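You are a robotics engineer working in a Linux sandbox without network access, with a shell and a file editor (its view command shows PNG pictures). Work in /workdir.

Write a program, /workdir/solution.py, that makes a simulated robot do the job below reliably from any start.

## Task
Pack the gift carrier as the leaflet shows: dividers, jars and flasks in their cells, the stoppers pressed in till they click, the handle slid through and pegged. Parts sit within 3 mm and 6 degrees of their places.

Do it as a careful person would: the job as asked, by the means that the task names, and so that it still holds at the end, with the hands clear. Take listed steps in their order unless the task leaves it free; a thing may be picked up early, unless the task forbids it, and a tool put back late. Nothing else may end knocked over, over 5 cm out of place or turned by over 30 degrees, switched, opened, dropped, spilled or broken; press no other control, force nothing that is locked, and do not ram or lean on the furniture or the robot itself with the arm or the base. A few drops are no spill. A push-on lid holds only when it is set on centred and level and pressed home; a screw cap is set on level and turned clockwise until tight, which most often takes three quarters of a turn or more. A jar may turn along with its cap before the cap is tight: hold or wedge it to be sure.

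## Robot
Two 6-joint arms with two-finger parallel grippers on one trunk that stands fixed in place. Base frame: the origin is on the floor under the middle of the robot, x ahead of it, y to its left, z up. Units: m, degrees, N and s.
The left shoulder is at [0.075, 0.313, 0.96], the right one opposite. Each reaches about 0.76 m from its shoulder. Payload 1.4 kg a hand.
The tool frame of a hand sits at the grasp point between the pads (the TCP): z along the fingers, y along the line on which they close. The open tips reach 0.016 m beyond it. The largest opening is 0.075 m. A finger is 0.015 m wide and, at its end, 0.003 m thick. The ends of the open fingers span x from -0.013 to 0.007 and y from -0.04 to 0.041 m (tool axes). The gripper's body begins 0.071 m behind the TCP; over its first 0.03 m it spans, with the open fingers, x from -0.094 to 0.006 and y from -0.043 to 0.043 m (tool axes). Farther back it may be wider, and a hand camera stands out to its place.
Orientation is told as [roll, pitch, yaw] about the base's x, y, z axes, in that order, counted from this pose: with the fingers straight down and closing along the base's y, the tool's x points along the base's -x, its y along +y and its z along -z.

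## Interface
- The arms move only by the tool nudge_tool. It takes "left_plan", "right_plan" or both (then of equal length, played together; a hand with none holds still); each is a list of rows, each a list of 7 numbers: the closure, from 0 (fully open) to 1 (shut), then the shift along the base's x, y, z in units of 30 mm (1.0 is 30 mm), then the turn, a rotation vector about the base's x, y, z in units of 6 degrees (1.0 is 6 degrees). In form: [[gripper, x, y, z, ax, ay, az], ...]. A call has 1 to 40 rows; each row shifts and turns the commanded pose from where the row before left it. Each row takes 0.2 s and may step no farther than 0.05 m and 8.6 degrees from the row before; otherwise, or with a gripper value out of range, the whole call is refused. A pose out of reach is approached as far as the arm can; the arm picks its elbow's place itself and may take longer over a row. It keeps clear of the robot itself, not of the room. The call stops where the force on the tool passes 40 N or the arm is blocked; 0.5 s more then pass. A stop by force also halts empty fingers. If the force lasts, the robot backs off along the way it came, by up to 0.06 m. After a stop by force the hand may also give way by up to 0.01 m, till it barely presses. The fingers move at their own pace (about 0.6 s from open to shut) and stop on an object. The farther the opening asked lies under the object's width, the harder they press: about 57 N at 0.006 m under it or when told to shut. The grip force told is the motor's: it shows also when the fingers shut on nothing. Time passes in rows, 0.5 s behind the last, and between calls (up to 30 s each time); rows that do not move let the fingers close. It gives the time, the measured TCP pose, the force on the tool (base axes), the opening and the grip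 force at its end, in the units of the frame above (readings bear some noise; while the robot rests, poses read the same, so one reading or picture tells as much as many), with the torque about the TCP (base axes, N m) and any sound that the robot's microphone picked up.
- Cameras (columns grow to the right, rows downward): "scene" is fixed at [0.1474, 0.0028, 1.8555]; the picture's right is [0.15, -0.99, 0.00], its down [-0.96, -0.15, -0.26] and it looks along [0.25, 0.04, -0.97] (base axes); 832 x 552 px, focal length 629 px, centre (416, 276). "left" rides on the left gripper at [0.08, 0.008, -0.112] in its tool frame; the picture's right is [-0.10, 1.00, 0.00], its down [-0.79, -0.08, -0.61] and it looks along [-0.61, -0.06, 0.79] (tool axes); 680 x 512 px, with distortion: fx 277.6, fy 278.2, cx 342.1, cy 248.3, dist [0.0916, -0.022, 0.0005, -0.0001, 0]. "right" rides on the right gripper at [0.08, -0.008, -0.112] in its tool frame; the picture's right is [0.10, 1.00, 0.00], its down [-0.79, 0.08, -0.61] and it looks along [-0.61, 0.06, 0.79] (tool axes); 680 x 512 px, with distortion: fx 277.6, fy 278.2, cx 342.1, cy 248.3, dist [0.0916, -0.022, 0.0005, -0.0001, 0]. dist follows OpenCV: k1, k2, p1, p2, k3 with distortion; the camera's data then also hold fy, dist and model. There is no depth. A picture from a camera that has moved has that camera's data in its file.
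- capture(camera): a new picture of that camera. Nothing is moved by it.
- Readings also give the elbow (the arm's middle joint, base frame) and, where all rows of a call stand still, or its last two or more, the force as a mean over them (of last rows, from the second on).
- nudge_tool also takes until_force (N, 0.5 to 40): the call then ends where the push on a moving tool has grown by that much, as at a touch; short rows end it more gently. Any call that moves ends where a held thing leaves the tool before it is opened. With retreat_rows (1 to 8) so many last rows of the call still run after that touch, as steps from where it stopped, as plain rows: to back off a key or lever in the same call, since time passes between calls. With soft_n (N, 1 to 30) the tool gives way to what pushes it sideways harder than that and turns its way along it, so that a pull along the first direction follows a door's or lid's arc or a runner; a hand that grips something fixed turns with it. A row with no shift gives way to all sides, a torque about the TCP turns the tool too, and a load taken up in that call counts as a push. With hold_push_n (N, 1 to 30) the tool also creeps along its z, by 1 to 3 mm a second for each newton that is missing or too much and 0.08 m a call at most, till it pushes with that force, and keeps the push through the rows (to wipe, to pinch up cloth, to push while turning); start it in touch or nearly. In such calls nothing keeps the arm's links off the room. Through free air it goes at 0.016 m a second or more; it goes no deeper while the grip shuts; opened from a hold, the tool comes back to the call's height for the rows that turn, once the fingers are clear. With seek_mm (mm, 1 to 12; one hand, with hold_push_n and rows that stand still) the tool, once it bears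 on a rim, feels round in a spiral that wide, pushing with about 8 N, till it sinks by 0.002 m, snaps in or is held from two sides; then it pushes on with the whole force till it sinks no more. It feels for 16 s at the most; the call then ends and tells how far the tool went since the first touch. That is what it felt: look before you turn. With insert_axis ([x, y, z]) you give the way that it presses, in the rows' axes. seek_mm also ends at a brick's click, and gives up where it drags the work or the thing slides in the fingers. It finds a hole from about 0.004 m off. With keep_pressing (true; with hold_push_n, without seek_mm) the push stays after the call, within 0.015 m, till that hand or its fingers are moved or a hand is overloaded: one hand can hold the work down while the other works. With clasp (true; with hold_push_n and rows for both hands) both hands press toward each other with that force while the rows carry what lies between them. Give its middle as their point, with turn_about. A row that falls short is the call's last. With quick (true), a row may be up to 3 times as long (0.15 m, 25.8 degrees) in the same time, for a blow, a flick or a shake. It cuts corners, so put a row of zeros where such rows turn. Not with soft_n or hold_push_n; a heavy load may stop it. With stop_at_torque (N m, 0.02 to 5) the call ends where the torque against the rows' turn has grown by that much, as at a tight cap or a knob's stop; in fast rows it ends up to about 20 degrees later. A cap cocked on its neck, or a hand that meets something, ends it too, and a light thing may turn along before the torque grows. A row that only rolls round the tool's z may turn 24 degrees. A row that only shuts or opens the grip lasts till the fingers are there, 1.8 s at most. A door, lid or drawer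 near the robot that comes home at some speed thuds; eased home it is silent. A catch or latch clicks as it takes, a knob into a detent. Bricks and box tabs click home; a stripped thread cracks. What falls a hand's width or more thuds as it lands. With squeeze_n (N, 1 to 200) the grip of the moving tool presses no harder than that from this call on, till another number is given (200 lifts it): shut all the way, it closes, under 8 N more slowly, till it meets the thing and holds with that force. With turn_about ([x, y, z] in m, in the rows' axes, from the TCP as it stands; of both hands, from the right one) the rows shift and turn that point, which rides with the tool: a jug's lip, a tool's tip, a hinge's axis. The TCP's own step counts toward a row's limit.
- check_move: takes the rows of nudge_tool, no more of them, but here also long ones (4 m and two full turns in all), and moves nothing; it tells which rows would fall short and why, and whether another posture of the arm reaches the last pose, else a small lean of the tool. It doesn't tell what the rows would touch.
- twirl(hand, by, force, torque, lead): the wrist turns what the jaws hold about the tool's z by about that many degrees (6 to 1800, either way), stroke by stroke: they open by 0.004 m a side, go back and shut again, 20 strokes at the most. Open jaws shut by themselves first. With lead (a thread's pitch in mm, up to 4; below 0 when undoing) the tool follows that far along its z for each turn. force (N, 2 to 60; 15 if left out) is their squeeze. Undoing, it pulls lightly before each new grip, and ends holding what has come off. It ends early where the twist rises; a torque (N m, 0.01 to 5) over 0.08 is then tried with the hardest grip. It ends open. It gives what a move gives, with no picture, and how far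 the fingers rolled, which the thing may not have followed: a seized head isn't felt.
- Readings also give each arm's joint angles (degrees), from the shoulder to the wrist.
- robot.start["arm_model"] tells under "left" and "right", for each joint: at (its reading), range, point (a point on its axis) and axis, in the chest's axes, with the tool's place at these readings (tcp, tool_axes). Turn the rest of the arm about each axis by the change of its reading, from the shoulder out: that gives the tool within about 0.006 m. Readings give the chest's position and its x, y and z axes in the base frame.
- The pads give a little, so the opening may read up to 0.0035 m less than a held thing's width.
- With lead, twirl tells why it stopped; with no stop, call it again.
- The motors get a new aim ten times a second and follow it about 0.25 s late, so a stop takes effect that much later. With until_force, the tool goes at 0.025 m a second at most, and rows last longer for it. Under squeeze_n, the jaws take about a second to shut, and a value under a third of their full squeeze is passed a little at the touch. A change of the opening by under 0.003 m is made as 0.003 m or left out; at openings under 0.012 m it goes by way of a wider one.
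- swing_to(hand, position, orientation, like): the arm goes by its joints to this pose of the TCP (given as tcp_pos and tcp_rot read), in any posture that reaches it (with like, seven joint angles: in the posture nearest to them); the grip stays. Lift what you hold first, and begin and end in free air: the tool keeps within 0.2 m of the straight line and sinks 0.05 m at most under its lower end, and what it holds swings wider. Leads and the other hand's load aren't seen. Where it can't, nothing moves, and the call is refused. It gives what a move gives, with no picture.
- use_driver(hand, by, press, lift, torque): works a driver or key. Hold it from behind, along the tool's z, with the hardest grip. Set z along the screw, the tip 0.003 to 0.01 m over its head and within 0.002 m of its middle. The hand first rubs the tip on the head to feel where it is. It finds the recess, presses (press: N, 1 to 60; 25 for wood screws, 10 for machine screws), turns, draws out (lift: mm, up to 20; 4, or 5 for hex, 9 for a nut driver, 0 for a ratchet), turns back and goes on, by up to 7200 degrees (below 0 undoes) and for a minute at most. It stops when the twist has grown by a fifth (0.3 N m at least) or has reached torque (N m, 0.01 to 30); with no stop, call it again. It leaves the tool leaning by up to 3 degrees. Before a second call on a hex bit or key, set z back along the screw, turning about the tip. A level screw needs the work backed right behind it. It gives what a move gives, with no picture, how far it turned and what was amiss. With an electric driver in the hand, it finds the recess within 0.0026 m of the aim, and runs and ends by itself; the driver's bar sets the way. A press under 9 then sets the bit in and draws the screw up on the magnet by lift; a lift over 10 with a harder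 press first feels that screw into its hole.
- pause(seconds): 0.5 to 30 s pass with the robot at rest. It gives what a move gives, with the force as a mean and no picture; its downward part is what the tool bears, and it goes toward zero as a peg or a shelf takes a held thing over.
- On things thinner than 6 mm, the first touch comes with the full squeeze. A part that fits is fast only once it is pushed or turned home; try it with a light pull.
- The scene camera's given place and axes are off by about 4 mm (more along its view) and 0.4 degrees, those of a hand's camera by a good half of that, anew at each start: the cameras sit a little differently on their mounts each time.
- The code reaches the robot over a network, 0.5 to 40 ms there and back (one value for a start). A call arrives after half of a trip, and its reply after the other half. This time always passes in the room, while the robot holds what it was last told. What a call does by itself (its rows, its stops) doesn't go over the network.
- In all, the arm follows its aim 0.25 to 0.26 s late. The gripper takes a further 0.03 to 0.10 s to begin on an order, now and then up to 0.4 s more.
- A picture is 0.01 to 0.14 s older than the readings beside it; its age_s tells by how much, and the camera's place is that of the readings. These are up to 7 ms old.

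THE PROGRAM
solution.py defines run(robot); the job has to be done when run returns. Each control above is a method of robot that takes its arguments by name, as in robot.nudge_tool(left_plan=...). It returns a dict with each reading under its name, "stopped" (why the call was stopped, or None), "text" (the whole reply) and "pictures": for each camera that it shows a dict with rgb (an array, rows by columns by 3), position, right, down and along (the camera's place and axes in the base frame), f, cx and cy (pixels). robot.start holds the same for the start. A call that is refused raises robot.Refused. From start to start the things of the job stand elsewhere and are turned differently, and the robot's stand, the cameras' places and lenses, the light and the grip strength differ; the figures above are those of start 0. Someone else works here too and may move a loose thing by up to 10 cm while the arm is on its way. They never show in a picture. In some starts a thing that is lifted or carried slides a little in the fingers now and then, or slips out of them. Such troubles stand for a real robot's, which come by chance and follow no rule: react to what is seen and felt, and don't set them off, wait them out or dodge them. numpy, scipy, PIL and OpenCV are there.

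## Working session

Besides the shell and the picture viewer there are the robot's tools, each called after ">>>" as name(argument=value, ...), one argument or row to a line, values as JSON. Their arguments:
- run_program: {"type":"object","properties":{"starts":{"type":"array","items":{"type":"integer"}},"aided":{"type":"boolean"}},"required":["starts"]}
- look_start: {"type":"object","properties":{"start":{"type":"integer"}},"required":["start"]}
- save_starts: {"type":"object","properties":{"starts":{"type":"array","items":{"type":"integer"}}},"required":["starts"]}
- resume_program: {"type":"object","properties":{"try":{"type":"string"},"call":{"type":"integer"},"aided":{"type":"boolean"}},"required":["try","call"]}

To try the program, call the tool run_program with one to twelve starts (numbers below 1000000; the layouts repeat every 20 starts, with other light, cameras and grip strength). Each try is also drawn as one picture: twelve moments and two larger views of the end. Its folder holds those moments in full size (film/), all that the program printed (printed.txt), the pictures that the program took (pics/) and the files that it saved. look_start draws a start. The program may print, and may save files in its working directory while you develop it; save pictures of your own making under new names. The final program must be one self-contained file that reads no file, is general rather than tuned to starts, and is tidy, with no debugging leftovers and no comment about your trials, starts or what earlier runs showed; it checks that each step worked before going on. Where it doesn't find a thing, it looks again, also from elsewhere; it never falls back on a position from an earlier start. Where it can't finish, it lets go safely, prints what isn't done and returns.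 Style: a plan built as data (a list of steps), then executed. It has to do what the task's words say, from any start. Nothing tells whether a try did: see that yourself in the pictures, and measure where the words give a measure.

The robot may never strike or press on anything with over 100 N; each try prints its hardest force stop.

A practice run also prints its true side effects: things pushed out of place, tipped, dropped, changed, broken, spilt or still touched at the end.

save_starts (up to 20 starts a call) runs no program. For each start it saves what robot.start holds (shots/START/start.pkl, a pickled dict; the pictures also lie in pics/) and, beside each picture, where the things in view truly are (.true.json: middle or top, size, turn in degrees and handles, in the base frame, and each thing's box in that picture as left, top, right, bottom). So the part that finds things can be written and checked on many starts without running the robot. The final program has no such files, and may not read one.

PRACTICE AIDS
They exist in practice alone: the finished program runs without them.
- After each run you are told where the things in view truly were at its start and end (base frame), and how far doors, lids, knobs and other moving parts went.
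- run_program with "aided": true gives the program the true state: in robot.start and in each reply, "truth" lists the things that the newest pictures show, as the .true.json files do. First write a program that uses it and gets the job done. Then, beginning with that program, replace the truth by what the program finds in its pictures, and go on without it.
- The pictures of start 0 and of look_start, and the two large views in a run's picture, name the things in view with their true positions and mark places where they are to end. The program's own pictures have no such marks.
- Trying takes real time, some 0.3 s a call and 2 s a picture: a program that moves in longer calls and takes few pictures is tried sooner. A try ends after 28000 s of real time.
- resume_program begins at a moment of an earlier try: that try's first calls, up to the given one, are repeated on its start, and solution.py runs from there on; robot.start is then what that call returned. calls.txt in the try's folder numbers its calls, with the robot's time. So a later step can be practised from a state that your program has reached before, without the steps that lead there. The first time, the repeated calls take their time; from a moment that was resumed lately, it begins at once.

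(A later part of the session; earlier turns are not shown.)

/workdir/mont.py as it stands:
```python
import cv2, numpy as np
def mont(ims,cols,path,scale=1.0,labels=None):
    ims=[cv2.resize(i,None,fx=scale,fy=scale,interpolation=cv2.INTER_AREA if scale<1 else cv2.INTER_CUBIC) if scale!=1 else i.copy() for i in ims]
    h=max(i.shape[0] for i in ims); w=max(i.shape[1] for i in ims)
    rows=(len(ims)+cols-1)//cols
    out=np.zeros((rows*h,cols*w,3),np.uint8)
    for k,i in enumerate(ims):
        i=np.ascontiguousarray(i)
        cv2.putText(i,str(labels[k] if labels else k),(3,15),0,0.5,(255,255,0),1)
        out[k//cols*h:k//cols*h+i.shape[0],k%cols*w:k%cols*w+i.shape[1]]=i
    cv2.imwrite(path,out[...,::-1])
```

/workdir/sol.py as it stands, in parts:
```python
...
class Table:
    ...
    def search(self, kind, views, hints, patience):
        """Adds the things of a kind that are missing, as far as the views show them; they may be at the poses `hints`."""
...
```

```bash
cd /workdir; cat src/f_fit.py; cat src/d_shape.py | sed -n 60,170p; cat src/c_view.py
```

```text
# ---------------------------------------------------------------- matching outlines

def lab_image(view):
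    if "lab" not in view.cache:
        smooth = cv2.GaussianBlur(view.rgb.astype(np.float32) / 255, (0, 0), 0.6)
        view.cache["lab"] = cv2.cvtColor(smooth, cv2.COLOR_RGB2Lab)
    return view.cache["lab"]


def in_sight(view, points, others):
    """Which points the view shows, with the robot and the solids `others` in the way."""
    seen = sample(view.free, np.round(view.project(points))) > 0
    if seen.any():
        seen[seen] = ~others.hides(points[seen], view.T[:3, 3])
    return seen


def edge_peaks(view, pixels, normals, reach):
    """The five strongest edges across each outline point: their offsets in pixels and strengths from 0 to 1."""
    offsets = np.arange(-reach - 1.5, reach + 1.6, 0.5)
    line = pixels[:, None] + normals[:, None] * offsets[:, None]
    aside = (normals[:, ::-1] * [-1.3, 1.3])[:, None]
    profile = sum(sample(lab_image(view), line + k * aside) for k in (-1, 0, 1)) / 3
    slope = norm(profile[:, 2:] - profile[:, :-2])
    before, middle, after = slope[:, :-2], slope[:, 1:-1], slope[:, 2:]
    peak = (middle > before) & (middle >= after) & (sample(view.free, np.round(line[:, 2:-2])) > 0)
    where = offsets[2:-2] + 0.25 * (before - after) / np.minimum(before - 2 * middle + after, -1e-6) * peak
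    strength = peak * middle ** 2 / (middle ** 2 + 2.5 ** 2)
    best = np.argsort(-strength, axis=1)[:, :5]
    return np.take_along_axis(where, best, 1).T, np.take_along_axis(strength, best, 1).T


def outline_terms(shape, T, view, others, reach):
    """How each seen outline point moves across its edge with the pose, and the edges found near it."""
    points, tangents, seen = shape.outline(carry(inverse(T), view.T[None, :3, 3])[0])
    points, tangents = carry(T, points[seen]), tangents[seen] @ T[:3, :3].T
    seen = in_sight(view, points, others + shape.opaque.at(T))
    seen &= np.abs(dot(unit(points - view.T[:3, 3]), tangents)) < 0.97
    points, tangents = points[seen], tangents[seen]
    if not len(points):
        return np.zeros((6, 0)), np.zeros((5, 0)), np.zeros((5, 0))
    pixels = view.project(points)
    normals = unit(view.project(points + 1e-4 * tangents) - pixels)[:, ::-1] * [-1, 1]
    by_shift = np.stack([dot((view.project(points + 1e-5 * axis) - pixels), normals) for axis in np.eye(3)], 1) / 1e-5
    motion = np.c_[by_shift, np.cross(points - T[:3, 3], by_shift)]
    return motion.T, *edge_peaks(view, pixels, normals, reach)


class Match:
    """A pose, the share of its outline that lies on edges, the count of outline points and the pose's covariance."""

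    def __init__(self, T, score=0.0, count=0, covariance=np.eye(6)):
        self.T, self.score, self.count, self.covariance = T, score, count, covariance


def freedom(shift, spin, R=np.eye(3)):
    """The ways in which a pose may be off: spreads in millimetres and degrees along and about the axes of R."""
    spreads = np.r_[np.broadcast_to(shift, 3) * MM, np.broadcast_to(spin, 3) * DEG]
    return (np.kron(np.eye(2), R) * spreads)[:, spreads > 0]


def fit(shape, T, views, ways, others=Solids(), reaches=(8, 3), seeds=400):
    """The pose near T at which the shape's outline lies best on the edges in the views."""
    start, total = T, np.zeros(ways.shape[1])
    draw = np.random.default_rng(0)
    for round_, reach in enumerate(reaches):
        terms = [outline_terms(shape, T, view, others, reach) for view in views]
        count = sum(motion.shape[1] for motion, _, _ in terms)
        if count < 8:
            return Match(start)
        motion, where, strength = (np.hstack(part) for part in zip(*terms))
        motion, where, strength = ways.T @ motion, where[:, None], strength[:, None]
        share = min(1, 200 / count)

        def agreement(changes, blur):
            miss = where - changes @ motion
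            return miss, strength * np.exp(-0.5 * (miss / blur) ** 2)

        changes = np.zeros((1, len(total)))
        if reach > 3:
            grid = np.arange(-2 * reach, 2 * reach + 1) / 2
            table = (strength * np.exp(-0.5 * ((where - grid[:, None]) / 1.3) ** 2)).max(axis=0)
            table[[0, -1]] = table.mean()
            drawn = draw.normal(size=(seeds, len(total))) * draw.uniform(0.2, 1.3, (seeds, 1)) / (1 + 2 * round_)
            cells = np.clip(2 * (drawn @ motion + reach) + 0.5, 0, len(grid) - 1).astype(int)
            changes = np.r_[changes, drawn[np.argsort(-table[cells, np.arange(count)].sum(axis=1))[:5]]]
        for blur in (2.0, 1.5, 1.2, 1.0, 1.0) if reach > 3 else (1.2, 1.0, 0.8, 0.8, 0.8):
            miss, weights = agreement(changes, blur)
            pull = np.sum(weights ** 2 * miss, axis=0) / (np.sum(weights ** 2, axis=0) + 1e-12)
            weighted = motion * (share / blur ** 2 * weights.max(axis=0))[:, None]
            H = weighted @ motion.T + np.eye(len(total))
            changes = changes + np.linalg.solve(H, weighted @ pull[..., None] - (total + changes)[..., None])[..., 0]
        scores = agreement(changes, 1.0)[1].max(axis=0).mean(axis=-1)
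        best = np.argmax(share * count * scores - 0.5 * dot(total + changes, total + changes))
        total = total + changes[best]
        T = stepped(start, ways @ total)
    return Match(T, scores[best], count, ways @ np.linalg.inv(H[best]) @ ways.T)


        way = np.moveaxis(carry(back, eye[None]), -1, 0) - start + 1e-12
        half = (self.halves[near] - inset).T[..., None]
        low, high = (-half - start) / way, (half - start) / way
        enter, leave = np.minimum(low, high), np.maximum(low, high)
        (x, y, _), (u, v, _) = start[:, is_round], way[:, is_round]
        a, b = u * u + v * v, u * x + v * y
        root = np.sqrt(np.maximum(b * b - a * (x * x + y * y - half[0, is_round] ** 2), 0))
        enter[:2, is_round], leave[:2, is_round] = (-b - root) / a, (-b + root) / a
        return (np.maximum(enter.max(axis=0), 0) < np.minimum(leave.min(axis=0), 1)).any(axis=0)


def box(x, y, z):
    """A box from its spans in millimetres."""
    spans = np.sort(np.array([x, y, z], float), axis=1) * MM
    return Solids([pose(p=spans.mean(axis=1))], [np.diff(spans)[:, 0] / 2], [False])


def drum(radius, low, high, x=0):
    return Solids([pose(p=[x * MM, 0, (low + high) / 2 * MM])], np.array([radius, radius, (high - low) / 2]) * MM, [True])


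def rod(a, b, radius):
    z = unit(b - a)
    x = unit(np.cross(z, np.eye(3)[np.argmin(np.abs(z))]))
    return Solids([pose(np.c_[x, np.cross(z, x), z], (a + b) / 2)], [radius, radius, norm(b - a) / 2], [True])


def prism(corners, axis, span, hollow=False, sides=True):
    """The edges of a polygon swept along an axis, in millimetres: both ends and the normals of both faces."""
    corners = np.array(corners, float)
    flat = np.insert(corners, axis, 0, axis=1)
    along = np.eye(3)[axis]
    ahead = np.roll(flat, -1, axis=0)
    way = np.sign(np.cross(flat, ahead).sum(axis=0) @ along) * (-1 if hollow else 1)
    out = unit(np.cross(ahead - flat, along)) * way
    low, high = sorted(span)
    edges = [np.stack([flat + along * at, ahead + along * at, out, along * face + 0 * out], 1) for at, face in ((low, -1), (high, 1))]
    if sides:
        edges.append(np.stack([flat + along * low, flat + along * high, out, np.roll(out, 1, axis=0)], 1))
    return np.concatenate(edges)


def block(x, y, z):
    return prism(oblong(x, y), 2, z)


def hole(radius, x, y, height):
    """The edge of a round hole in a level face."""
    return prism(circle(radius, 12, (x, y)), 2, (height, height), hollow=True, sides=False)[12:]


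def oblong(a, b):
    return [(a[0], b[0]), (a[1], b[0]), (a[1], b[1]), (a[0], b[1])]


def mirrored(half):
    """A polygon from its half at positive first coordinates."""
    return list(half) + [(-a, b) for a, b in reversed(half)]


def circle(radius, count, centre=(0, 0)):
    angles = np.arange(count) * 2 * np.pi / count
    return np.c_[np.cos(angles), np.sin(angles)] * radius + centre


class Shape:
    """A rigid thing: its solids, its sharp edges and the flanks of what is round about its z axis.

    `rims` are (radius, height, face) with face 1 for a rim seen from above and -1 from below; `flanks` are
    pairs of (radius, height). All are given in millimetres. Glassware names what is `opaque` in it.
    """

    def __init__(self, solids, edges=(), rims=(), flanks=(), spacing=3.0, opaque=None):
        self.solids = sum(solids, Solids())
        self.opaque = sum(opaque or solids, Solids())
        rows = []
        for a, b, *normals in np.concatenate(edges) if len(edges) else ():
            count = max(1, round(norm(b - a) / spacing))
            rows += [[(a + (b - a) * (k + 0.5) / count) * MM, unit(b - a), *normals] for k in range(count)]
        for radius, height, face in rims:
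            for x, y in circle(1, max(10, round(6.3 * radius / spacing))):
                rows.append([np.array([x * radius, y * radius, height]) * MM, (-y, x, 0), (x, y, 0), EZ * face])
        self.marks = np.array(rows, float).reshape(-1, 4, 3)
        rows = []
        for a, b in np.array(flanks, float).reshape(-1, 2, 2):
            count = max(1, round(norm(b - a) / spacing))
            rows += [[*(a + (b - a) * (k + 0.5) / count) * MM, *unit(b - a)] for k in range(count)]
        self.flanks = np.array(rows).reshape(-1, 4)

    def outline(self, eye):
        """Points and tangents of the edges, and which face an eye, or each of a stack of eyes, in the own frame."""
        eye = eye[..., None, :]
        sight = eye - self.marks[:, 0]
        facing = np.maximum(dot(sight, self.marks[:, 2]), dot(sight, self.marks[:, 3])) > 0
        points, tangents, seen = [self.marks[:, 0] + 0 * eye], [self.marks[:, 1] + 0 * eye], [facing]
        radius, height, outward, upward = self.flanks.T
        cosine = (radius + outward / upward * (eye[..., 2] - height)) / (norm(eye[..., :2]) + 1e-9)
        for way in (-1, 1):
            angle = heading(eye) + way * np.arccos(np.clip(cosine, -1, 1))
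            radial = np.stack([np.cos(angle), np.sin(angle), 0 * angle], -1)
            points.append(radial * radius[:, None] + height[:, None] * EZ)
            tangents.append(radial * outward[:, None] + upward[:, None] * EZ)
            seen.append(np.abs(cosine) < 0.95)
        return np.concatenate(points, -2), np.concatenate(tangents, -2), np.concatenate(seen, -1)


# ---------------------------------------------------------------- pictures

class View:
    """A picture, with the best known pose of its camera and the pose and opening that were read of each hand."""

    def __init__(self, name, picture, hands=None):
        self.name, self.hands = name, hands
        self.rgb = np.ascontiguousarray(picture["rgb"])
        self.focal = np.array([picture["f"], picture.get("fy", picture["f"])])
        self.centre = np.array([picture["cx"], picture["cy"]])
        self.dist = np.array(picture.get("dist", np.zeros(5)), float)
        axes = squared_up(np.stack([picture["right"], picture["down"], picture["along"]], 1))
        self.T = pose(axes, picture["position"])
        self.size = np.array(self.rgb.shape[1::-1])
        self.cache = {}
        self.cover([])

    def project(self, points):
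        """Pixels of points in the base frame; far outside for what the camera cannot see."""
        x, y, depth = (points @ axis - self.T[:3, 3] @ axis for axis in self.T[:3, :3].T)
        x, y = x / np.maximum(depth, 1e-6), y / np.maximum(depth, 1e-6)
        r2 = np.minimum(x * x + y * y, 3.0)
        k1, k2, p1, p2, k3 = self.dist
        gain = 1 + r2 * (k1 + r2 * (k2 + r2 * k3))
        u = x * gain + 2 * p1 * x * y + p2 * (r2 + 2 * x * x)
        v = y * gain + 2 * p2 * x * y + p1 * (r2 + 2 * y * y)
        return np.stack([u * self.focal[0] + self.centre[0], v * self.focal[1] + self.centre[1]], -1).clip(-2e4, 2e4)

    def cover(self, pieces):
        """Marks what convex pieces of the robot, given as sets of points, take up in the picture."""
        self.pieces, covered = pieces, np.zeros(self.rgb.shape[:2], np.uint8)
        covered[[0, -1]] = covered[:, [0, -1]] = 1
        for points in pieces:
            points = points[(points - self.T[:3, 3]) @ self.T[:3, 2] > 0.01]
            if len(points):
                cv2.fillConvexPoly(covered, cv2.convexHull(np.round(self.project(points)).astype(np.int32)), 1)
        self.free = 1 - cv2.dilate(covered, np.ones((7, 7)))

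    def normalised(self, pixels):
        K = np.array([[self.focal[0], 0, self.centre[0]], [0, self.focal[1], self.centre[1]], [0, 0, 1]])
        return cv2.undistortPointsIter(np.float64(pixels)[:, None], K, self.dist, None, None, (3, 30, 1e-8))[:, 0]

    def rays(self, normalised):
        return unit(np.c_[normalised, np.ones(len(normalised))] @ self.T[:3, :3].T)


def sample(image, pixels):
    """Values of an image at an array of pixels; 0 outside."""
    flat = pixels.reshape(-1, 2).astype(np.float32)
    padded = np.resize(flat, (len(flat) // 1024 + 1, 1024, 2))
    values = cv2.remap(image, padded, None, cv2.INTER_LINEAR)
    return values.reshape(-1, *image.shape[2:])[:len(flat)].reshape(pixels.shape[:-1] + image.shape[2:])
```

View /workdir/runs/025_start1/ov_0_64.jpg

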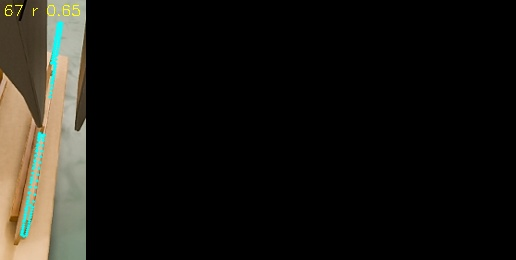

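```bash
cd /workdir; ls runs/025_start1/pics | head -80 | tr '\n' ' '; cat runs/025_start1/calls.txt | sed -n 62,80p | cut -c1-200; cat dev.py
```

```text
000_left.json 000_left.png 000_right.json 000_right.png 000_scene.json 000_scene.png 004_left.json 004_left.png 006_left.json 006_left.png 008_left.json 008_left.png 012_left.json 012_left.png 015_left.json 015_left.png 017_left.json 017_left.png 019_left.json 019_left.png 022_left.json 022_left.png 025_left.json 025_left.png 027_left.json 027_left.png 030_left.json 030_left.png 032_left.json 032_left.png 035_right.json 035_right.png 037_right.json 037_right.png 039_right.json 039_right.png 043_right.json 043_right.png 046_right.json 046_right.png 048_right.json 048_right.png 050_right.json 050_right.png 053_right.json 053_right.png 056_right.json 056_right.png 058_right.json 058_right.png 061_right.json 061_right.png 063_right.json 063_right.png 064_scene.json 064_scene.png 067_left.json 067_left.png 080_left.json 080_left.png 081_scene.json 081_scene.png 085_right.json 085_right.png 100_left.json 100_left.png 102_left.json 102_left.png 104_left.json 104_left.png 107_left.json 107_left.png 109_left.json 109_left.png 111_left.json 111_left.png 114_left.json 114_left.png 116_left.json 116_left.png 62 144.2 s nudge_tool
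63 144.2 s capture
64 144.3 s capture
65 149.1 s nudge_tool
66 153.0 s nudge_tool
67 153.1 s capture
68 154.5 s nudge_tool
69 155.6 s nudge_tool
70 156.8 s nudge_tool
71 157.7 s nudge_tool
72 158.6 s nudge_tool
73 159.6 s nudge_tool
74 160.7 s nudge_tool
75 161.9 s nudge_tool
76 162.8 s nudge_tool
77 164.7 s nudge_tool
78 168.4 s nudge_tool
79 173.7 s nudge_tool
80 173.8 s capture
import pickle,time
from sol import *
from mont import mont
np.set_printoptions(precision=2,suppress=True,linewidth=200)
def rpy(r,p,y): return Rotation.from_euler('xyz',[r,p,y],degrees=True).as_matrix()@DOWN
U=np.array([1000]*3+[1/DEG]*3)
def loadlog(path):
    D=pickle.load(open(path,'rb')); chains={h:Chain(D['start'],h) for h in SIDES}; V=[]
    for l in D['log']:
        h=l['cam']
        if h=='scene': v=View(h,l['pic'])
        else:
            v=View(h,l['pic'],None,l['read'][h+'_opening'])
            v.read=pose(v.T[:3,:3]@chains[h].given_mount[:3,:3].T,l['read'][h+'_tcp_pos'])
        v.tag=l['tag']; v.all=l['read']; V.append(v)
    return D,chains,V
def ortho(v,T,xr,yr,s=8,grid=10,gamma=0.8):
    """picture of the plane z=0 of frame T; x to the right, y up (mm)"""
    xs=np.arange(xr[0],xr[1],1/s)+.5/s; ys=np.arange(yr[1],yr[0],-1/s)-.5/s
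    P=np.stack([*np.meshgrid(xs,ys),np.zeros((len(ys),len(xs)))],-1)*MM
    uv=v.project(P@T[:3,:3].T+T[:3,3]).astype(np.float32)
    im=cv2.remap(v.rgb,uv,None,cv2.INTER_CUBIC); im=(255*(im/255.)**gamma).astype(np.uint8)
    o=im.copy()
    for x in np.arange(np.ceil(xr[0]/grid)*grid,xr[1],grid):
        u=int((x-xr[0])*s); cv2.line(o,(u,0),(u,len(ys)),(0,255,255),1); cv2.putText(im,'%d'%x,(u+1,len(ys)-3),0,.35,(255,255,255),1)
    for y in np.arange(np.ceil(yr[0]/grid)*grid,yr[1],grid):
        u=int((yr[1]-y)*s); cv2.line(o,(0,u),(len(xs),u),(0,255,255),1); cv2.putText(im,'%d'%y,(1,u-1),0,.35,(255,255,255),1)
    return cv2.addWeighted(im,.75,o,.25,0)
def plane(T,o,x,y): return T@pose(np.stack([x,y,np.cross(x,y)],1),np.array(o)*MM)
def tpose(t):
    c=np.array(t['centre']); c[2]=t['foot_top_z'][0]; return pose(turn(EZ*t['yaw']*DEG),c)
def overlay(v,items,s=3,pad=15,others=Solids(),crop=True,flip=True,gamma=.8,box_=None):
    P=[]
    for sh,T in items:
        p,t,seen=sh.outline(carry(inverse(T),v.T[None,:3,3])[0]); p=carry(T,p[seen]); p=p[in_sight(v,p,others+sh.opaque.at(T))]; P.append(v.project(p))
    A=np.concatenate(P)
    lo,hi=(np.maximum(A.min(0)-pad,0).astype(int),np.minimum(A.max(0)+pad,v.size).astype(int)) if len(A) and crop else (np.array([0,0]),v.size)
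    if box_ is not None: s=min(box_/(hi-lo).max(),8)
    im=cv2.resize(v.rgb[lo[1]:hi[1],lo[0]:hi[0]],None,fx=s,fy=s,interpolation=cv2.INTER_CUBIC); im=(255*(im/255.)**gamma).astype(np.uint8)
    for k,p in enumerate(P):
        for u in ((p-lo+.5)*s-.5): cv2.circle(im,tuple((u*16).astype(int)),14,[(0,255,255),(255,255,255),(0,255,0),(255,0,255),(80,120,255)][k%5],-1,cv2.LINE_AA,4)
    return im[::-1,::-1] if flip and v.name!='scene' else im
def fitdims(make,d0,insts,V,free=None,iters=(5,3,2,2,2),vs=(.5,.12),verbose=True,others=None,centres=None):
    """joint fit of dimensions, instance poses (list of [T,ways]) and small view corrections; make(d)-> shape or list of shapes per instance"""
    d=dict(d0); keys=free or list(d); insts=[[T,w] for T,w in insts]; VT=[v.T.copy() for v in V]
    ofs=np.cumsum([len(keys)]+[w.shape[1] for _,w in insts]); n=ofs[-1]+6*len(V); tot=np.zeros(n)
    if centres is not None: tot[ofs[-1]:]=np.concatenate([step_to(c,v.T)/np.repeat([vs[0]*MM,vs[1]*DEG],3) for c,v in zip(centres,V)])
    mk=lambda d:(lambda s:s if isinstance(s,list) else [s]*len(insts))(make(d))
    for reach in iters:
        S=mk(d); SS=[]
        for k in keys:
            e=dict(d); e[k]+=1e-4; SS.append(mk(e))
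        Js=[];Wh=[];St=[]
        for vi,v in enumerate(V):
            for ii,(T,w) in enumerate(insts):
                eye=carry(inverse(T),v.T[None,:3,3])[0]; p,t,seen=S[ii].outline(eye); P=carry(T,p); t=t@T[:3,:3].T
                oth=sum([S[j].opaque.at(insts[j][0]) for j in range(len(insts))],others or Solids())
                seen&=in_sight(v,P,oth)&(abs(np.sum(unit(P-v.T[:3,3])*t,-1))<.97)
                if seen.sum()<5: continue
                P=P[seen]; px=v.project(P); nr=unit(v.project(P+1e-4*t[seen])-px)[:,::-1]*[-1,1]
                B=np.stack([np.sum((v.project(P+1e-5*a)-px)*nr,-1) for a in np.eye(3)],1)/1e-5
                J=np.zeros((len(P),n))
                for k,s2 in enumerate(SS):
                    p2=s2[ii].outline(eye)[0]
                    if len(p2)==len(p): J[:,k]=np.sum((carry(T,p2)[seen]-P)*B,1)/1e-4*2
                J[:,ofs[ii]:ofs[ii+1]]=np.c_[B,np.cross(P-T[:3,3],B)]@w
                J[:,ofs[-1]+6*vi:ofs[-1]+6*vi+6]=-np.c_[B*vs[0]*MM,np.cross(P-v.T[:3,3],B)*vs[1]*DEG]
                a,b=edge_peaks(v,px,nr,reach); Js.append(J.astype(np.float32));Wh.append(a);St.append(b)
        J=np.concatenate(Js);Wh=np.concatenate(Wh);St=np.concatenate(St); x=np.zeros(n)
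        for blur in np.linspace(reach/2,max(.7,reach/4),5):
            miss=Wh-(J@x)[:,None]; w=St*np.exp(-.5*(miss/blur)**2); pull=(w**2*miss).sum(1)/((w**2).sum(1)+1e-12); Wt=J.T*(w.max(1)*.5/blur**2)
            H=Wt@J+np.eye(n); x+=np.linalg.solve(H,Wt@pull-tot-x)
        tot+=x
        for k,key in enumerate(keys): d[key]+=2*x[k]
        for ii in range(len(insts)): insts[ii][0]=stepped(insts[ii][0],insts[ii][1]@x[ofs[ii]:ofs[ii+1]])
        for vi,v in enumerate(V): v.T=stepped(v.T,x[ofs[-1]+6*vi:][:6]*np.repeat([vs[0]*MM,vs[1]*DEG],3))
    sd=np.sqrt(np.diag(np.linalg.inv(H)))
    if verbose: print('score %.2f n %d'%(w.max(1).mean(),len(w)),' '.join('%s=%.2f(%.2f)'%(k,d[k],2*sd[i]) for i,k in enumerate(keys)))
    return d,[i[0] for i in insts]
def bestviews(V,P,n,k=2,oth=Solids(),span=None):
    sc=[]
    for v in V:
        if v.name=='scene': sc.append(0);continue
        d=v.T[:3,3]-P; pts=P[None] if span is None else span
        sc.append(in_sight(v,pts,oth).all()*max(unit(d)@n,0)/norm(d))
    return np.argsort(sc)[::-1][:k]
def orthos(V,P,xr,yr,k=2,s=8,grid=10,oth=Solids()):
    c=carry(P,np.array([[np.mean(xr),np.mean(yr),0],[xr[0]*.8+xr[1]*.2,np.mean(yr),0],[xr[0]*.2+xr[1]*.8,np.mean(yr),0]])*MM)
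    out=[]
    for i in bestviews(V,c[0],P[:3,2],k,oth,c):
        im=ortho(V[i],P,xr,yr,s=s,grid=grid); cv2.putText(im,'v%d'%i,(40,15),0,.5,(255,255,255),1); out.append(im)
    return out
def truth(n):
    import json
    out={}
    for c in('left','right','scene'):
        for t in json.load(open(f'/workdir/shots/{n}/pics/000_{c}.true.json'))['things']: out[(t['name'],tuple(t['centre']))]=t
    return list(out.values())
import glob
class Still:
    def __init__(s,start): s.start=start
def unpack(views):
    for v in views: v.rgb=cv2.imdecode(v.rgb,1); v.cache={}
    return views
def pack(views):
    out=[]
    for v in views:
        v=copy.copy(v); v.rgb=cv2.imencode('.png',v.rgb)[1]; v.free=None; v.cache={}; out.append(v)
    return out
def survey(n):
    D=pickle.load(open(sorted(glob.glob(f'/workdir/runs/00[789]_start{n}/survey.pkl'))[-1],'rb')); rig=Rig(Still(D['start'])); V=unpack(D['views'])
    for v in V: rig.mask(v)
    return rig,V
def calibrated(n,name='cal'):
    rig,V,extra=pickle.load(open(f'/workdir/data/{name}{n}.pkl','rb')); unpack(V)
    for v in V: rig.mask(v)
    return rig,V,extra
SH={'gift':CARRIER,'long':LONG_DIVIDER,'short':SHORT_DIVIDER,'carrier handle':HANDLE,'jar':JAR,'brandy':FLASK,'stopper':STOPPER,'peg':PEG}
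HT={'gift':172,'long':56,'short':56,'carrier handle':18,'jar':96,'brandy':115,'stopper':27,'peg':40}
def kname(t):
    n=t['name']
    return {'gift carrier':'carrier','long card divider':'long divider','short card divider':'short divider','carrier handle':'handle','brandy flask':'flask','flask stopper':'stopper','handle peg':'peg'}.get(n,n.replace('small ',''))
```

```bash
cd /workdir; for r in 2 6 12; do echo == $r; grep -n -B6 -A3 "TROUBLE.*stopper is not" runs/025_start$r/dev.txt | cut -c1-200; grep -A22 "TROUBLE.*stopper is not" runs/025_start$r/dev.txt | grep "stopper\|done"| cut -c1-160; done; echo; grep -B8 -A12 "TROUBLE" runs/025_start12/dev.txt | head -50 | cut -c1-220
```

```text
== 2
187- 571    fit carrier lr 0.63 n606 d 0.2 0.2 0.0 -0.0 -0.0 -0.3 
188- 571    fit flask lr 0.72 n471 d -0.0 -0.2 -0.3 -0.0 -0.3 0.0 err -0.3 -0.3 -0.3 tilt 0/0
189- 572 done 7 t 813 real 823 mine -0.9 -0.5 -0.3 | true -0.9 -0.4 0.1 tilt 0
190- 572 STEP 8 the stopper at -65 mm 
191- 572  pick stopper left at 483.4 420.7 783.8 up 1.00 grip -2.3 0.0 31.8 lean -14 tilt 14 cost 0.1 play 7.5
192- 574    fit stopper l 0.00 n0 d 0.0 0.0 0.0 0.0 0.0 0.0 err 4.3 -0.4 0.6 tilt 3/0 BAD
193: 574 TROUBLE Lost the stopper is not where it was best_fit<locate<pick<take<fetch
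194-Trying again: the stopper is not where it was
195- 575 NOT done 8 t 820 real 829 
196- 575 STEP -2 finding the parts
 574 TROUBLE Lost the stopper is not where it was best_fit<locate<pick<take<fetch
Trying again: the stopper is not where it was
 575 NOT done 8 t 820 real 829 
 624    fit stopper llllsllr 0.78 n558 d -1.0 0.0 0.2 0.0 0.3 -0.0 err 2.9 -0.8 0.9 tilt 3/0
 624 done -2 t 914 real 895 
 624 STEP 8 the stopper at -65 mm 
 624  pick stopper left at 482.4 420.7 784.0 up 1.00 grip 3.3 0.0 31.5 lean 14 tilt 12 cost 0.4 play 7.5
 626    fit stopper l 0.80 n54 d 0.2 2.1 0.2 1.4 0.6 -0.0 err 3.1 1.3 1.1 tilt 1/0
 638    fit stopper lr 0.71 n48 d -0.4 -0.8 4.3 0.5 -0.3 -0.0 err -0.1 0.1 -0.4 tilt 2/2
== 6
151- 463    fit stopper l 0.68 n94 d 0.4 0.1 0.4 -0.1 0.6 -0.0 err 0.1 0.2 -0.0 tilt 179/180
152- 469    creep l 4.9/1 0.3/1 1.2/1 1.3/1 0.8/0 1.4/1 lead 4.4 -0.6 -0.7 F -6.2 5.4 13.3
153- 470    opening 23.4 58.1
154- 474    fit stopper l 0.75 n56 d -0.2 0.0 -0.7 -1.1 -0.4 -0.6 err -2.7 0.3 -0.2 tilt 109/108
155- 479    creep l 2.4/3 0.8/2 0.9/1 0.9/0 0.7g1 lead -0.1 0.3 -3.4 F -2.2 -3.8 4.9
156- 482    fit stopper l 0.00 n0 d 0.0 0.0 0.0 0.0 0.0 0.0 err 3.1 -10.3 3.5 tilt 110/66 BAD
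157: 482 TROUBLE Lost the stopper is not where it was best_fit<locate<put_down<fetch
158-Trying again: the stopper is not where it was
159- 483 NOT done 8 t 752 real 710 
160- 483 STEP -2 finding the parts
 482 TROUBLE Lost the stopper is not where it was best_fit<locate<put_down<fetch
Trying again: the stopper is not where it was
 483 NOT done 8 t 752 real 710 
 532    fit stopper lllllslr 0.46 n587 d -3.0 5.2 -1.8 -2.6 -7.3 13.7 err 0.9 -3.7 1.8 tilt 103/66 BAD
 532 done -2 t 848 real 784 
 532 STEP 8 the stopper at -65 mm 
 532  pick stopper left at 327.0 557.2 774.4 up -0.23 grip 10.5 0.0 25.3 lean 63 tilt 41 cost 1.9 play 7.5
 534    fit stopper l 0.45 n76 d 0.7 -2.1 -0.2 -5.1 -4.3 -2.2 err 1.5 -5.8 1.7 tilt 97/66 BAD
 547    fit stopper lr 0.42 n85 d 1.1 -0.3 -10.2 2.4 -4.5 -0.1 err -1.6 -3.5 -4.3 tilt 5/33 BAD
== 12
155- 469    opening 23.4 55.7
156- 472    fit stopper l 0.63 n58 d 0.3 0.0 0.0 -0.6 -0.9 -0.1 err -5.9 1.2 -0.9 tilt 110/112 BAD
157- 477    creep l 1.9/4 1.3/3 1.5/1 1.8/1 0.5g2 lead -2.5 1.0 -5.0 F -0.1 0.8 2.7
158- 480    fit stopper l 0.60 n100 d 2.9 1.2 -3.8 -3.6 -0.1 -8.4 err 8.7 -6.1 0.9 tilt 108/66 BAD
159- 480  pick stopper left at 350.9 568.2 772.4 up -0.31 grip 11.0 0.0 17.0 lean 105 tilt 4 cost 0.6 play 7.5
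160- 482    fit stopper l 0.00 n0 d 0.0 0.0 0.0 0.0 0.0 0.0 err 8.7 -6.1 0.9 tilt 108/66 BAD
161: 482 TROUBLE Lost the stopper is not where it was best_fit<locate<pick<take<fetch
162-Trying again: the stopper is not where it was
163- 483 NOT done 8 t 730 real 753 
164- 483 STEP -2 finding the parts
 482 TROUBLE Lost the stopper is not where it was best_fit<locate<pick<take<fetch
Trying again: the stopper is not where it was
 483 NOT done 8 t 730 real 753 
 532    fit stopper llllllr 0.39 n608 d -9.4 3.3 0.7 -2.1 -3.4 1.7 err 0.3 -2.5 1.5 tilt 104/66
 532 done -2 t 828 real 829 
 532 STEP 8 the stopper at -65 mm 
 532  pick stopper left at 341.5 571.5 773.2 up -0.24 grip -8.8 0.0 18.7 lean -105 tilt 3 cost 0.6 play 7.5
 534    fit stopper l 0.39 n94 d -0.9 0.9 -0.2 0.1 0.3 -0.4 err -0.6 -1.5 1.3 tilt 104/66
 544    fit stopper l 0.42 n53 d -4.0 3.1 7.1 -0.1 -0.0 -2.7 err -4.1 2.3 9.3 tilt 91/53 BAD
 553    fit stopper l 0.54 n94 d 0.9 -0.3 0.1 0.0 0.0 1.4 err -4.2 2.7 0.7 tilt 90/66 BAD
 553  pick stopper left at 348.9 566.7 772.4 up -0.00 grip -10.6 0.0 24.9 lean -70 tilt 20 cost 0.4 play 7.5
 555    fit stopper l 0.50 n81 d -3.3 -0.2 -1.4 -2.8 -5.1 1.2 err -7.5 2.5 -0.6 tilt 84/66 BAD

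 104 STEP 1 the short divider at -
 104  pick short divider right at 441.3 -263.3 797.9 up 1.00 grip -38.2 0.0 50.0 lean -14 tilt 14 cost 0.4 play 7.5
 106    fit short divider r 0.76 n144 d 0.6 -1.3 0.0 0.1 -0.5 -0.2 err 1.8 -1.4 -0.3 tilt 0/0
 112    creep r 1.4/0 1.1/3 0.5/1 0.2/1 0.7/-0 0.3/-0 lead -0.1 0.4 -2.2 F -0.3 -0.1 2.5
 113    opening 2.2 55.0
 119    fit carrier rl 0.55 n1128 d 0.9 -0.6 0.1 -0.0 0.0 0.2 
 119    fit short divider rl 0.72 n131 d 1.7 0.3 0.6 -0.2 0.2 -0.0 err -0.4 0.2 0.0 tilt 0/0
 130    creep r 2.4/2 0.5/2 0.8/0 0.3/0 1.1g0 1.4g0 0.7g-0 1.6g1 1.1g4 0.4g3 0.6g7 lead 0.7 0.8 -9.8 F -2.2 -0.1 22.1
 130 TROUBLE Blocked the right hand is held up creep<advance<lower
Trying again: the right hand is held up
 134 NOT done 1 t 250 real 276 
 134 STEP 1 the short divider at -
 138    fit carrier rl 0.00 n0 d 0.0 0.0 0.0 0.0 0.0 0.0 
 138 TROUBLE Lost the carrier is not where it was best_fit<locate<anchor<both_views<check
Trying again: the carrier is not where it was
 142 NOT done 1 t 261 real 292 
 142 STEP -2 finding the parts
 159    fit carrier lllllls 0.60 n2321 d 2.9 3.5 0.2 -0.1 0.1 0.8 
 159 done -2 t 292 real 331 
 159 STEP 1 the short divider at -
 163    fit carrier rl 0.56 n1019 d 1.6 1.2 0.1 -0.0 -0.0 0.6 
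 163    fit short divider rl 0.66 n140 d 2.3 -0.0 3.6 -0.3 -5.8 0.0 err 0.2 0.3 0.9 tilt 6/5
 177    creep r 3.5/1 2.6/1 0.4/2 0.5/1 1.0g-1 1.3g-1 0.8g1 0.7g0 0.4g2 0.2g-0 0.2g1 1.0g0 0.3g0 0.5g1 lead -1.5 2.1 -3.6 F -3.0 -1.6 4.8
 181    fit carrier rl 0.52 n806 d -0.5 -0.5 0.0 0.0 -0.0 0.8 
 181    fit short divider rl 0.73 n144 d -1.0 -0.3 0.3 0.3 0.1 0.7 err -1.4 0.7 -0.3 tilt 0/0
 182 done 1 t 318 real 360 mine -0.3 0.0 0.2 | true 0.5 0.4 0.5 tilt 0
--
 462    fit stopper l 0.76 n100 d 0.1 0.3 0.8 -0.4 0.3 -0.0 err -1.6 -0.1 1.1 tilt 178/180
 468    creep l 1.6/2 0.8/2 0.0/1 0.6/1 0.4/-0 0.8/-0 lead -0.9 0.2 -3.0 F -1.1 0.4 2.2
 469    opening 23.4 55.7
 472    fit stopper l 0.63 n58 d 0.3 0.0 0.0 -0.6 -0.9 -0.1 err -5.9 1.2 -0.9 tilt 110/112 BAD
 477    creep l 1.9/4 1.3/3 1.5/1 1.8/1 0.5g2 lead -2.5 1.0 -5.0 F -0.1 0.8 2.7
 480    fit stopper l 0.60 n100 d 2.9 1.2 -3.8 -3.6 -0.1 -8.4 err 8.7 -6.1 0.9 tilt 108/66 BAD
 480  pick stopper left at 350.9 568.2 772.4 up -0.31 grip 11.0 0.0 17.0 lean 105 tilt 4 cost 0.6 play 7.5
 482    fit stopper l 0.00 n0 d 0.0 0.0 0.0 0.0 0.0 0.0 err 8.7 -6.1 0.9 tilt 108/66 BAD
 482 TROUBLE Lost the stopper is not where it was best_fit<locate<pick<take<fetch
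Trying again: the stopper is not where it was
 483 NOT done 8 t 730 real 753 
 483 STEP -2 finding the parts
 532    fit carrier rrllslll 0.68 n3678 d -1.1 -0.3 0.1 0.1 -0.1 0.3 
 532    fit handle rrrrrrlr 0.71 n1990 d 0.3 -0.4 -0.1 -0.1 -0.0 -0.1 err 3.5 -0.8 -0.6 tilt 0/0
 532    fit ajvar jar llllllll 0.55 n1254 d -1.2 0.2 1.0 -0.3 -0.1 -0.0 err -1.7 1.5 0.3 tilt 0/0
 532    fit plum butter jar llllllls 0.64 n1309 d -1.3 0.3 0.4 -0.1 -0.1 -0.0 err -3.2 2.0 -0.1 tilt 1/0
 532    fit apricot jar llllllll 0.52 n1339 d -0.7 -0.1 0.5 -0.4 -0.2 -0.0 err -2.3 1.0 0.2 tilt 1/0
 532    fit peg rrrrrrrr 0.00 n0 d 0.0 0.0 0.0 0.0 0.0 0.0 err 44.1 -15.7 -0.8 tilt 90/91 BAD
 532    fit peg rrrrrrrr 0.63 n755 d -0.0 0.4 0.8 -0.1 0.2 1.1 err 3.4 -1.1 0.7 tilt 91/91
 532    fit stopper llllllr 0.39 n608 d -9.4 3.3 0.7 -2.1 -3.4 1.7 err 0.3 -2.5 1.5 tilt 104/66
 532 done -2 t 828 real 829 
```

```bash
cd /workdir; grep -n "STEP\|done" runs/025_start0/dev.txt | grep done | cut -c1-120; awk '/STEP 9 /,/done 9/' runs/025_start0/dev.txt | cut -c1-220;  awk '/STEP 5 /,/STEP 6 /' runs/025_start0/dev.txt | cut -c1-220
```

```text
2:  51 done -2 t 97 real 138 
9:  65 done -1 t 142 real 162 
23: 105 done 0 t 198 real 215 mine 0.4 -0.5 0.4 | true 0.0 0.0 0.5 tilt 0
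34: 138 done 1 t 241 real 257 mine -0.3 -0.3 1.0 | true -0.5 1.2 0.5 tilt 0
45: 171 done 2 t 291 real 305 mine -0.3 -1.0 0.1 | true -0.4 0.9 0.5 tilt 0
59: 210 done 3 t 344 real 355 mine -0.9 0.2 0.1 | true -0.9 0.3 -0.0 tilt 0
76: 255 done 4 t 394 real 403 mine 1.5 0.3 -0.1 | true 2.1 0.4 -0.0 tilt 0
93: 300 NOT done 5 t 448 real 452 mine -1.1 2.2 -0.4 | true 0.1 1.8 -0.0 tilt 0
104: 324 done 5 t 481 real 479 mine 0.3 1.1 0.5 | true 0.1 2.8 -0.0 tilt 0
118: 365 done 6 t 535 real 521 mine -0.2 0.7 -0.3 | true 0.2 1.2 0.1 tilt 0
132: 411 done 7 t 594 real 570 mine 2.4 0.9 -0.3 | true 2.2 1.4 0.1 tilt 0
146: 452 done 8 t 650 real 614 mine 0.7 1.7 -0.4 | true 1.2 1.7 0.1 tilt 0
160: 490 done 9 t 698 real 657 mine -1.6 1.4 -0.1 | true -2.2 1.8 0.5 tilt 0
174: 528 done 10 t 752 real 705 mine -0.6 0.4 0.6 | true -0.2 0.5 0.5 tilt 0
188: 566 done 11 t 799 real 747 mine -0.7 -0.1 0.2 | true -0.2 -0.8 0.5 tilt 0
204: 627 done 12 t 869 real 838 mine 0.1 0.1 -1.1 | true 1.0 -0.0 -1.0 tilt 0
225: 669 done 13 t 930 real 890 mine 0.2 -1.2 -0.1 | true 0.9 0.0 -1.0 tilt 0
242: 706 done 14 t 982 real 935 mine -0.1 0.7 -1.3 | true 0.1 -0.1 -1.0 tilt 0
 452 STEP 9 the ajvar jar at -65 m
 452  pick ajvar jar left at 461.3 276.6 818.0 up 1.00 grip 0.5 0.0 93.0 lean -0 tilt 0 cost 0.3 play 7.5
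 454    fit ajvar jar l 0.61 n166 d -0.9 1.5 -0.3 0.1 0.6 0.0 err -1.0 2.9 -0.6 tilt 1/0
 460    creep l 2.0/3 1.4/2 0.9/0 0.9/0 0.7/-0 0.4/0 lead 2.0 -2.0 -2.2 F 0.6 0.2 2.0
 461    opening 45.2 56.4
 466    fit carrier lr 0.66 n441 d 0.8 1.9 0.0 0.0 -0.0 0.2 
 466    fit ajvar jar lr 0.63 n245 d 0.5 -1.2 -1.3 -0.0 -0.1 0.0 err 0.3 1.2 0.0 tilt 1/1
 478    creep l 4.1/0 3.7/1 0.2/2 0.3/0 0.8g-1 1.0g0 0.9g0 1.7g0 0.5g-0 0.5g-0 1.4g1 0.5g-0 lead 3.6 0.0 -0.3 F -0.2 0.0 -0.8
 480    fit carrier lr 0.65 n477 d -0.8 -1.5 0.1 0.0 -0.0 -0.1 
 480    fit ajvar jar lr 0.66 n167 d -1.0 -2.2 -1.4 -1.7 1.2 0.0 err -0.7 -1.3 -0.5 tilt 2/1
 485    creep l 1.1/-0 0.6/-1 1.1/0 0.3/1 0.1g1 lead 2.5 0.2 -0.8 F -2.6 0.8 1.8
 489    fit carrier lr 0.68 n486 d -0.2 0.3 0.2 0.0 -0.0 0.0 
 489    fit ajvar jar lr 0.73 n223 d 1.1 1.9 0.0 -0.5 0.4 0.0 err -0.2 -0.5 -0.6 tilt 1/0
 490 done 9 t 698 real 657 mine -1.6 1.4 -0.1 | true -2.2 1.8 0.5 tilt 0
 255 STEP 5 the flask at -65 mm fr
 255  pick flask left at 561.4 364.6 827.1 up 1.00 grip 0.5 0.0 100.1 lean -14 tilt 14 cost 0.2 play 7.5
 257    fit flask l 0.50 n193 d 1.4 -0.9 -0.2 -0.2 0.2 0.0 err 0.2 -0.4 -0.6 tilt 1/0
 263    creep l 1.4/3 0.2/1 0.4/1 1.9/-2 0.8/1 0.3/1 lead 2.5 -1.4 -2.0 F -9.9 -1.1 -1.7
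 264    opening 23.5 57.1
 269    fit carrier lr 0.60 n785 d -0.9 -0.3 -0.0 -0.0 0.0 -0.0 
 269    fit flask lr 0.55 n272 d -0.2 1.1 -0.6 0.2 -0.1 -0.0 err -0.3 0.3 -0.6 tilt 1/1
 273    creep l 4.9/0 1.9/1 0.8/2 1.7/-1 lead 4.0 -0.7 -0.8 F 3.3 -0.6 -1.1
 276    fit carrier lr 0.68 n735 d 0.6 0.1 -0.1 -0.0 0.0 0.0 
 276    fit flask lr 0.57 n279 d 0.2 -0.3 0.0 -0.0 -0.1 0.0 err 0.1 0.2 -0.9 tilt 0/1
 288    creep l 0.9/-3 1.4/1 1.8/-2 0.8/0 1.0g1 0.3g-0 0.8g0 0.7g-0 0.6g-0 0.7g0 0.6g1 1.2g1 lead 3.7 -0.7 -1.0 F -0.6 -0.7 -1.3
 290    fit carrier lr 0.64 n675 d 0.4 -0.1 -0.2 0.0 -0.0 0.2 
 290    fit flask lr 0.58 n171 d 0.6 0.1 -0.3 -0.3 -0.1 0.0 err -0.5 0.5 -0.5 tilt 0/1
 295    creep l 0.2/-1 0.4/-1 0.9/-1 1.3/1 0.9g2 lead 3.1 -1.8 -0.9 F -0.6 0.7 -0.9
 299    fit carrier lr 0.64 n728 d -0.0 0.0 -0.0 0.0 0.0 -0.1 
 299    fit flask lr 0.54 n201 d 2.2 1.1 -0.4 -0.4 0.7 0.0 err 0.5 1.1 -0.5 tilt 1/0
 300 NOT done 5 t 448 real 452 mine -1.1 2.2 -0.4 | true 0.1 1.8 -0.0 tilt 0
 300 STEP 5 the flask at -65 mm fr
 300  pick flask left at 445.1 150.0 822.8 up 1.00 grip 0.5 0.0 100.1 lean -7 tilt 7 cost 0.1 play 7.5
 302    fit flask l 0.49 n106 d -1.6 -2.0 0.2 0.3 -0.2 -0.0 err -1.1 -0.9 -0.3 tilt 1/0
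 308    creep l 1.8/3 0.5/3 0.8/1 0.4/-0 1.1/-0 0.3/0 lead 2.4 -1.0 -2.8 F -3.1 1.5 0.4
 309    opening 23.8 57.3
 314    fit carrier lr 0.45 n790 d 1.7 -0.8 -0.1 -0.0 0.0 0.1 
 314    fit flask lr 0.61 n166 d 0.0 -0.1 0.6 -0.1 -0.3 0.0 err -0.4 -0.6 0.5 tilt 0/0
 319    creep l 3.3/-1 0.7/2 1.1/1 0.6/0 1.0g1 lead 1.2 0.2 -1.6 F 1.7 -0.6 2.9
 323    fit carrier lr 0.53 n823 d -0.7 -0.6 -0.0 0.0 0.0 -0.4 
 323    fit flask lr 0.54 n254 d 0.9 -1.1 0.5 -0.1 0.3 0.0 err -1.2 -0.6 0.4 tilt 0/0
 324 done 5 t 481 real 479 mine 0.3 1.1 0.5 | true 0.1 2.8 -0.0 tilt 0
 324 STEP 6 the stopper at 65 mm f
```

```bash
cd /workdir; cat t39.py; cat > t41.py <<'E'
import re,glob,sys,numpy as np
R={}
for f in glob.glob(sys.argv[1]+'/dev.txt'):
    for l in open(f):
        m=re.search(r'done (\d+) t .* mine (\S+) (\S+) (\S+) \| true (\S+) (\S+) (\S+) tilt',l)
        if m: R.setdefault(int(m[1]),[]).append([float(x) for x in m.groups()[1:]])
np.set_printoptions(precision=2,suppress=True)
for k in sorted(R):
    a=np.array(R[k]); d=a[:,:3]-a[:,3:]; print(k,len(a),'true mean',a[:,3:5].mean(0),'sd',a[:,3:5].std(0),'| mine-true',d.mean(0),'sd',d.std(0))
E
python t41.py 'runs/02[2-5]_*'
```

```text
import harness,sys,re,glob
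from dev import *
np.set_printoptions(precision=1,suppress=True,linewidth=200,floatmode='fixed')
for run in sorted(glob.glob(sys.argv[1])):
    L=pickle.load(open(run+'/log.pkl','rb'))
    for line in open(run+'/dev.txt'):
        m=re.match(r' *(\d+) (NOT )?done (3|4|5|9|10|11) .*mine (\S+) (\S+) .*true (\S+) (\S+)',line)
        if not m: continue
        n=int(m[1]); rig=pickle.load(open(f'{run}/ck{n}.pkl','rb'))[0]; step=PACKING[int(m[3])]; ls=[l for l in L if l['n']<=n and l['held']]; a=rig.arms[ls[-1]['side']]; C=step.place(rig.table)
        if n-ls[-1]['n']>8: continue
        rows=[l for l in L if ls[-3]['n']<=l['n']<=ls[-1]['n']+1]; out=[]
        for l in rows:
            X=inverse(C)@a.chain.place(a.chain.true_angles(l['read']))@a.grip; out.append(X[:3,3]*1000)
        print(run[-3:],m[3].rjust(2),a.side[0],*out,'tilt',X[:2,2]/DEG,'mine',m[4],m[5],'true',m[6],m[7])
0 16 true mean [-0.19  0.12] sd [0.53 0.33] | mine-true [ 0.04 -0.47  0.01] sd [0.51 0.61 0.3 ]
1 16 true mean [-0.06  0.26] sd [0.5  0.49] | mine-true [-0.37 -0.21 -0.29] sd [0.73 0.77 0.46]
2 15 true mean [-0.07  0.29] sd [0.47 0.38] | mine-true [-0.27 -0.67  0.1 ] sd [0.58 0.52 0.38]
3 22 true mean [0.68 0.3 ] sd [1.23 1.06] | mine-true [-0.15 -0.06  0.09] sd [0.66 0.56 0.27]
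4 20 true mean [0.01 0.65] sd [1.21 1.23] | mine-true [-0.03 -0.29  0.06] sd [0.48 0.57 0.42]
5 24 true mean [0.42 0.73] sd [1.42 1.19] | mine-true [-0.22 -0.02 -0.11] sd [0.66 0.81 0.4 ]
6 15 true mean [-0.16 -0.95] sd [1.92 1.89] | mine-true [-0.06  0.13 -0.35] sd [0.37 0.44 0.16]
7 17 true mean [0.54 0.09] sd [1.18 1.18] | mine-true [-0.16 -0.04 -0.18] sd [0.31 0.34 0.25]
8 14 true mean [0.42 0.41] sd [1.54 1.58] | mine-true [-0.33 -0.04 -0.33] sd [0.44 0.42 0.16]
9 14 true mean [0.22 0.64] sd [1.41 0.99] | mine-true [-0.45 -0.24 -0.54] sd [0.61 0.52 0.15]
10 15 true mean [-0.35  0.71] sd [0.73 0.99] | mine-true [-0.19 -0.39 -0.37] sd [0.47 0.5  0.3 ]
11 12 true mean [-0.34  0.11] sd [0.97 0.66] | mine-true [-0.23 -0.33 -0.26] sd [0.46 0.67 0.24]
12 9 true mean [0.44 0.  ] sd [1.07 0.05] | mine-true [-0.32  0.07  0.16] sd [0.5  0.22 0.16]
13 9 true mean [ 0.07 -0.08] sd [1.13 1.07] | mine-true [-0.3  -0.18  0.03] sd [0.47 1.03 0.39]
14 9 true mean [-0.6   0.43] sd [0.92 0.84] | mine-true [ 0.52  0.31 -0.3 ] sd [0.54 1.03 0.23]
```

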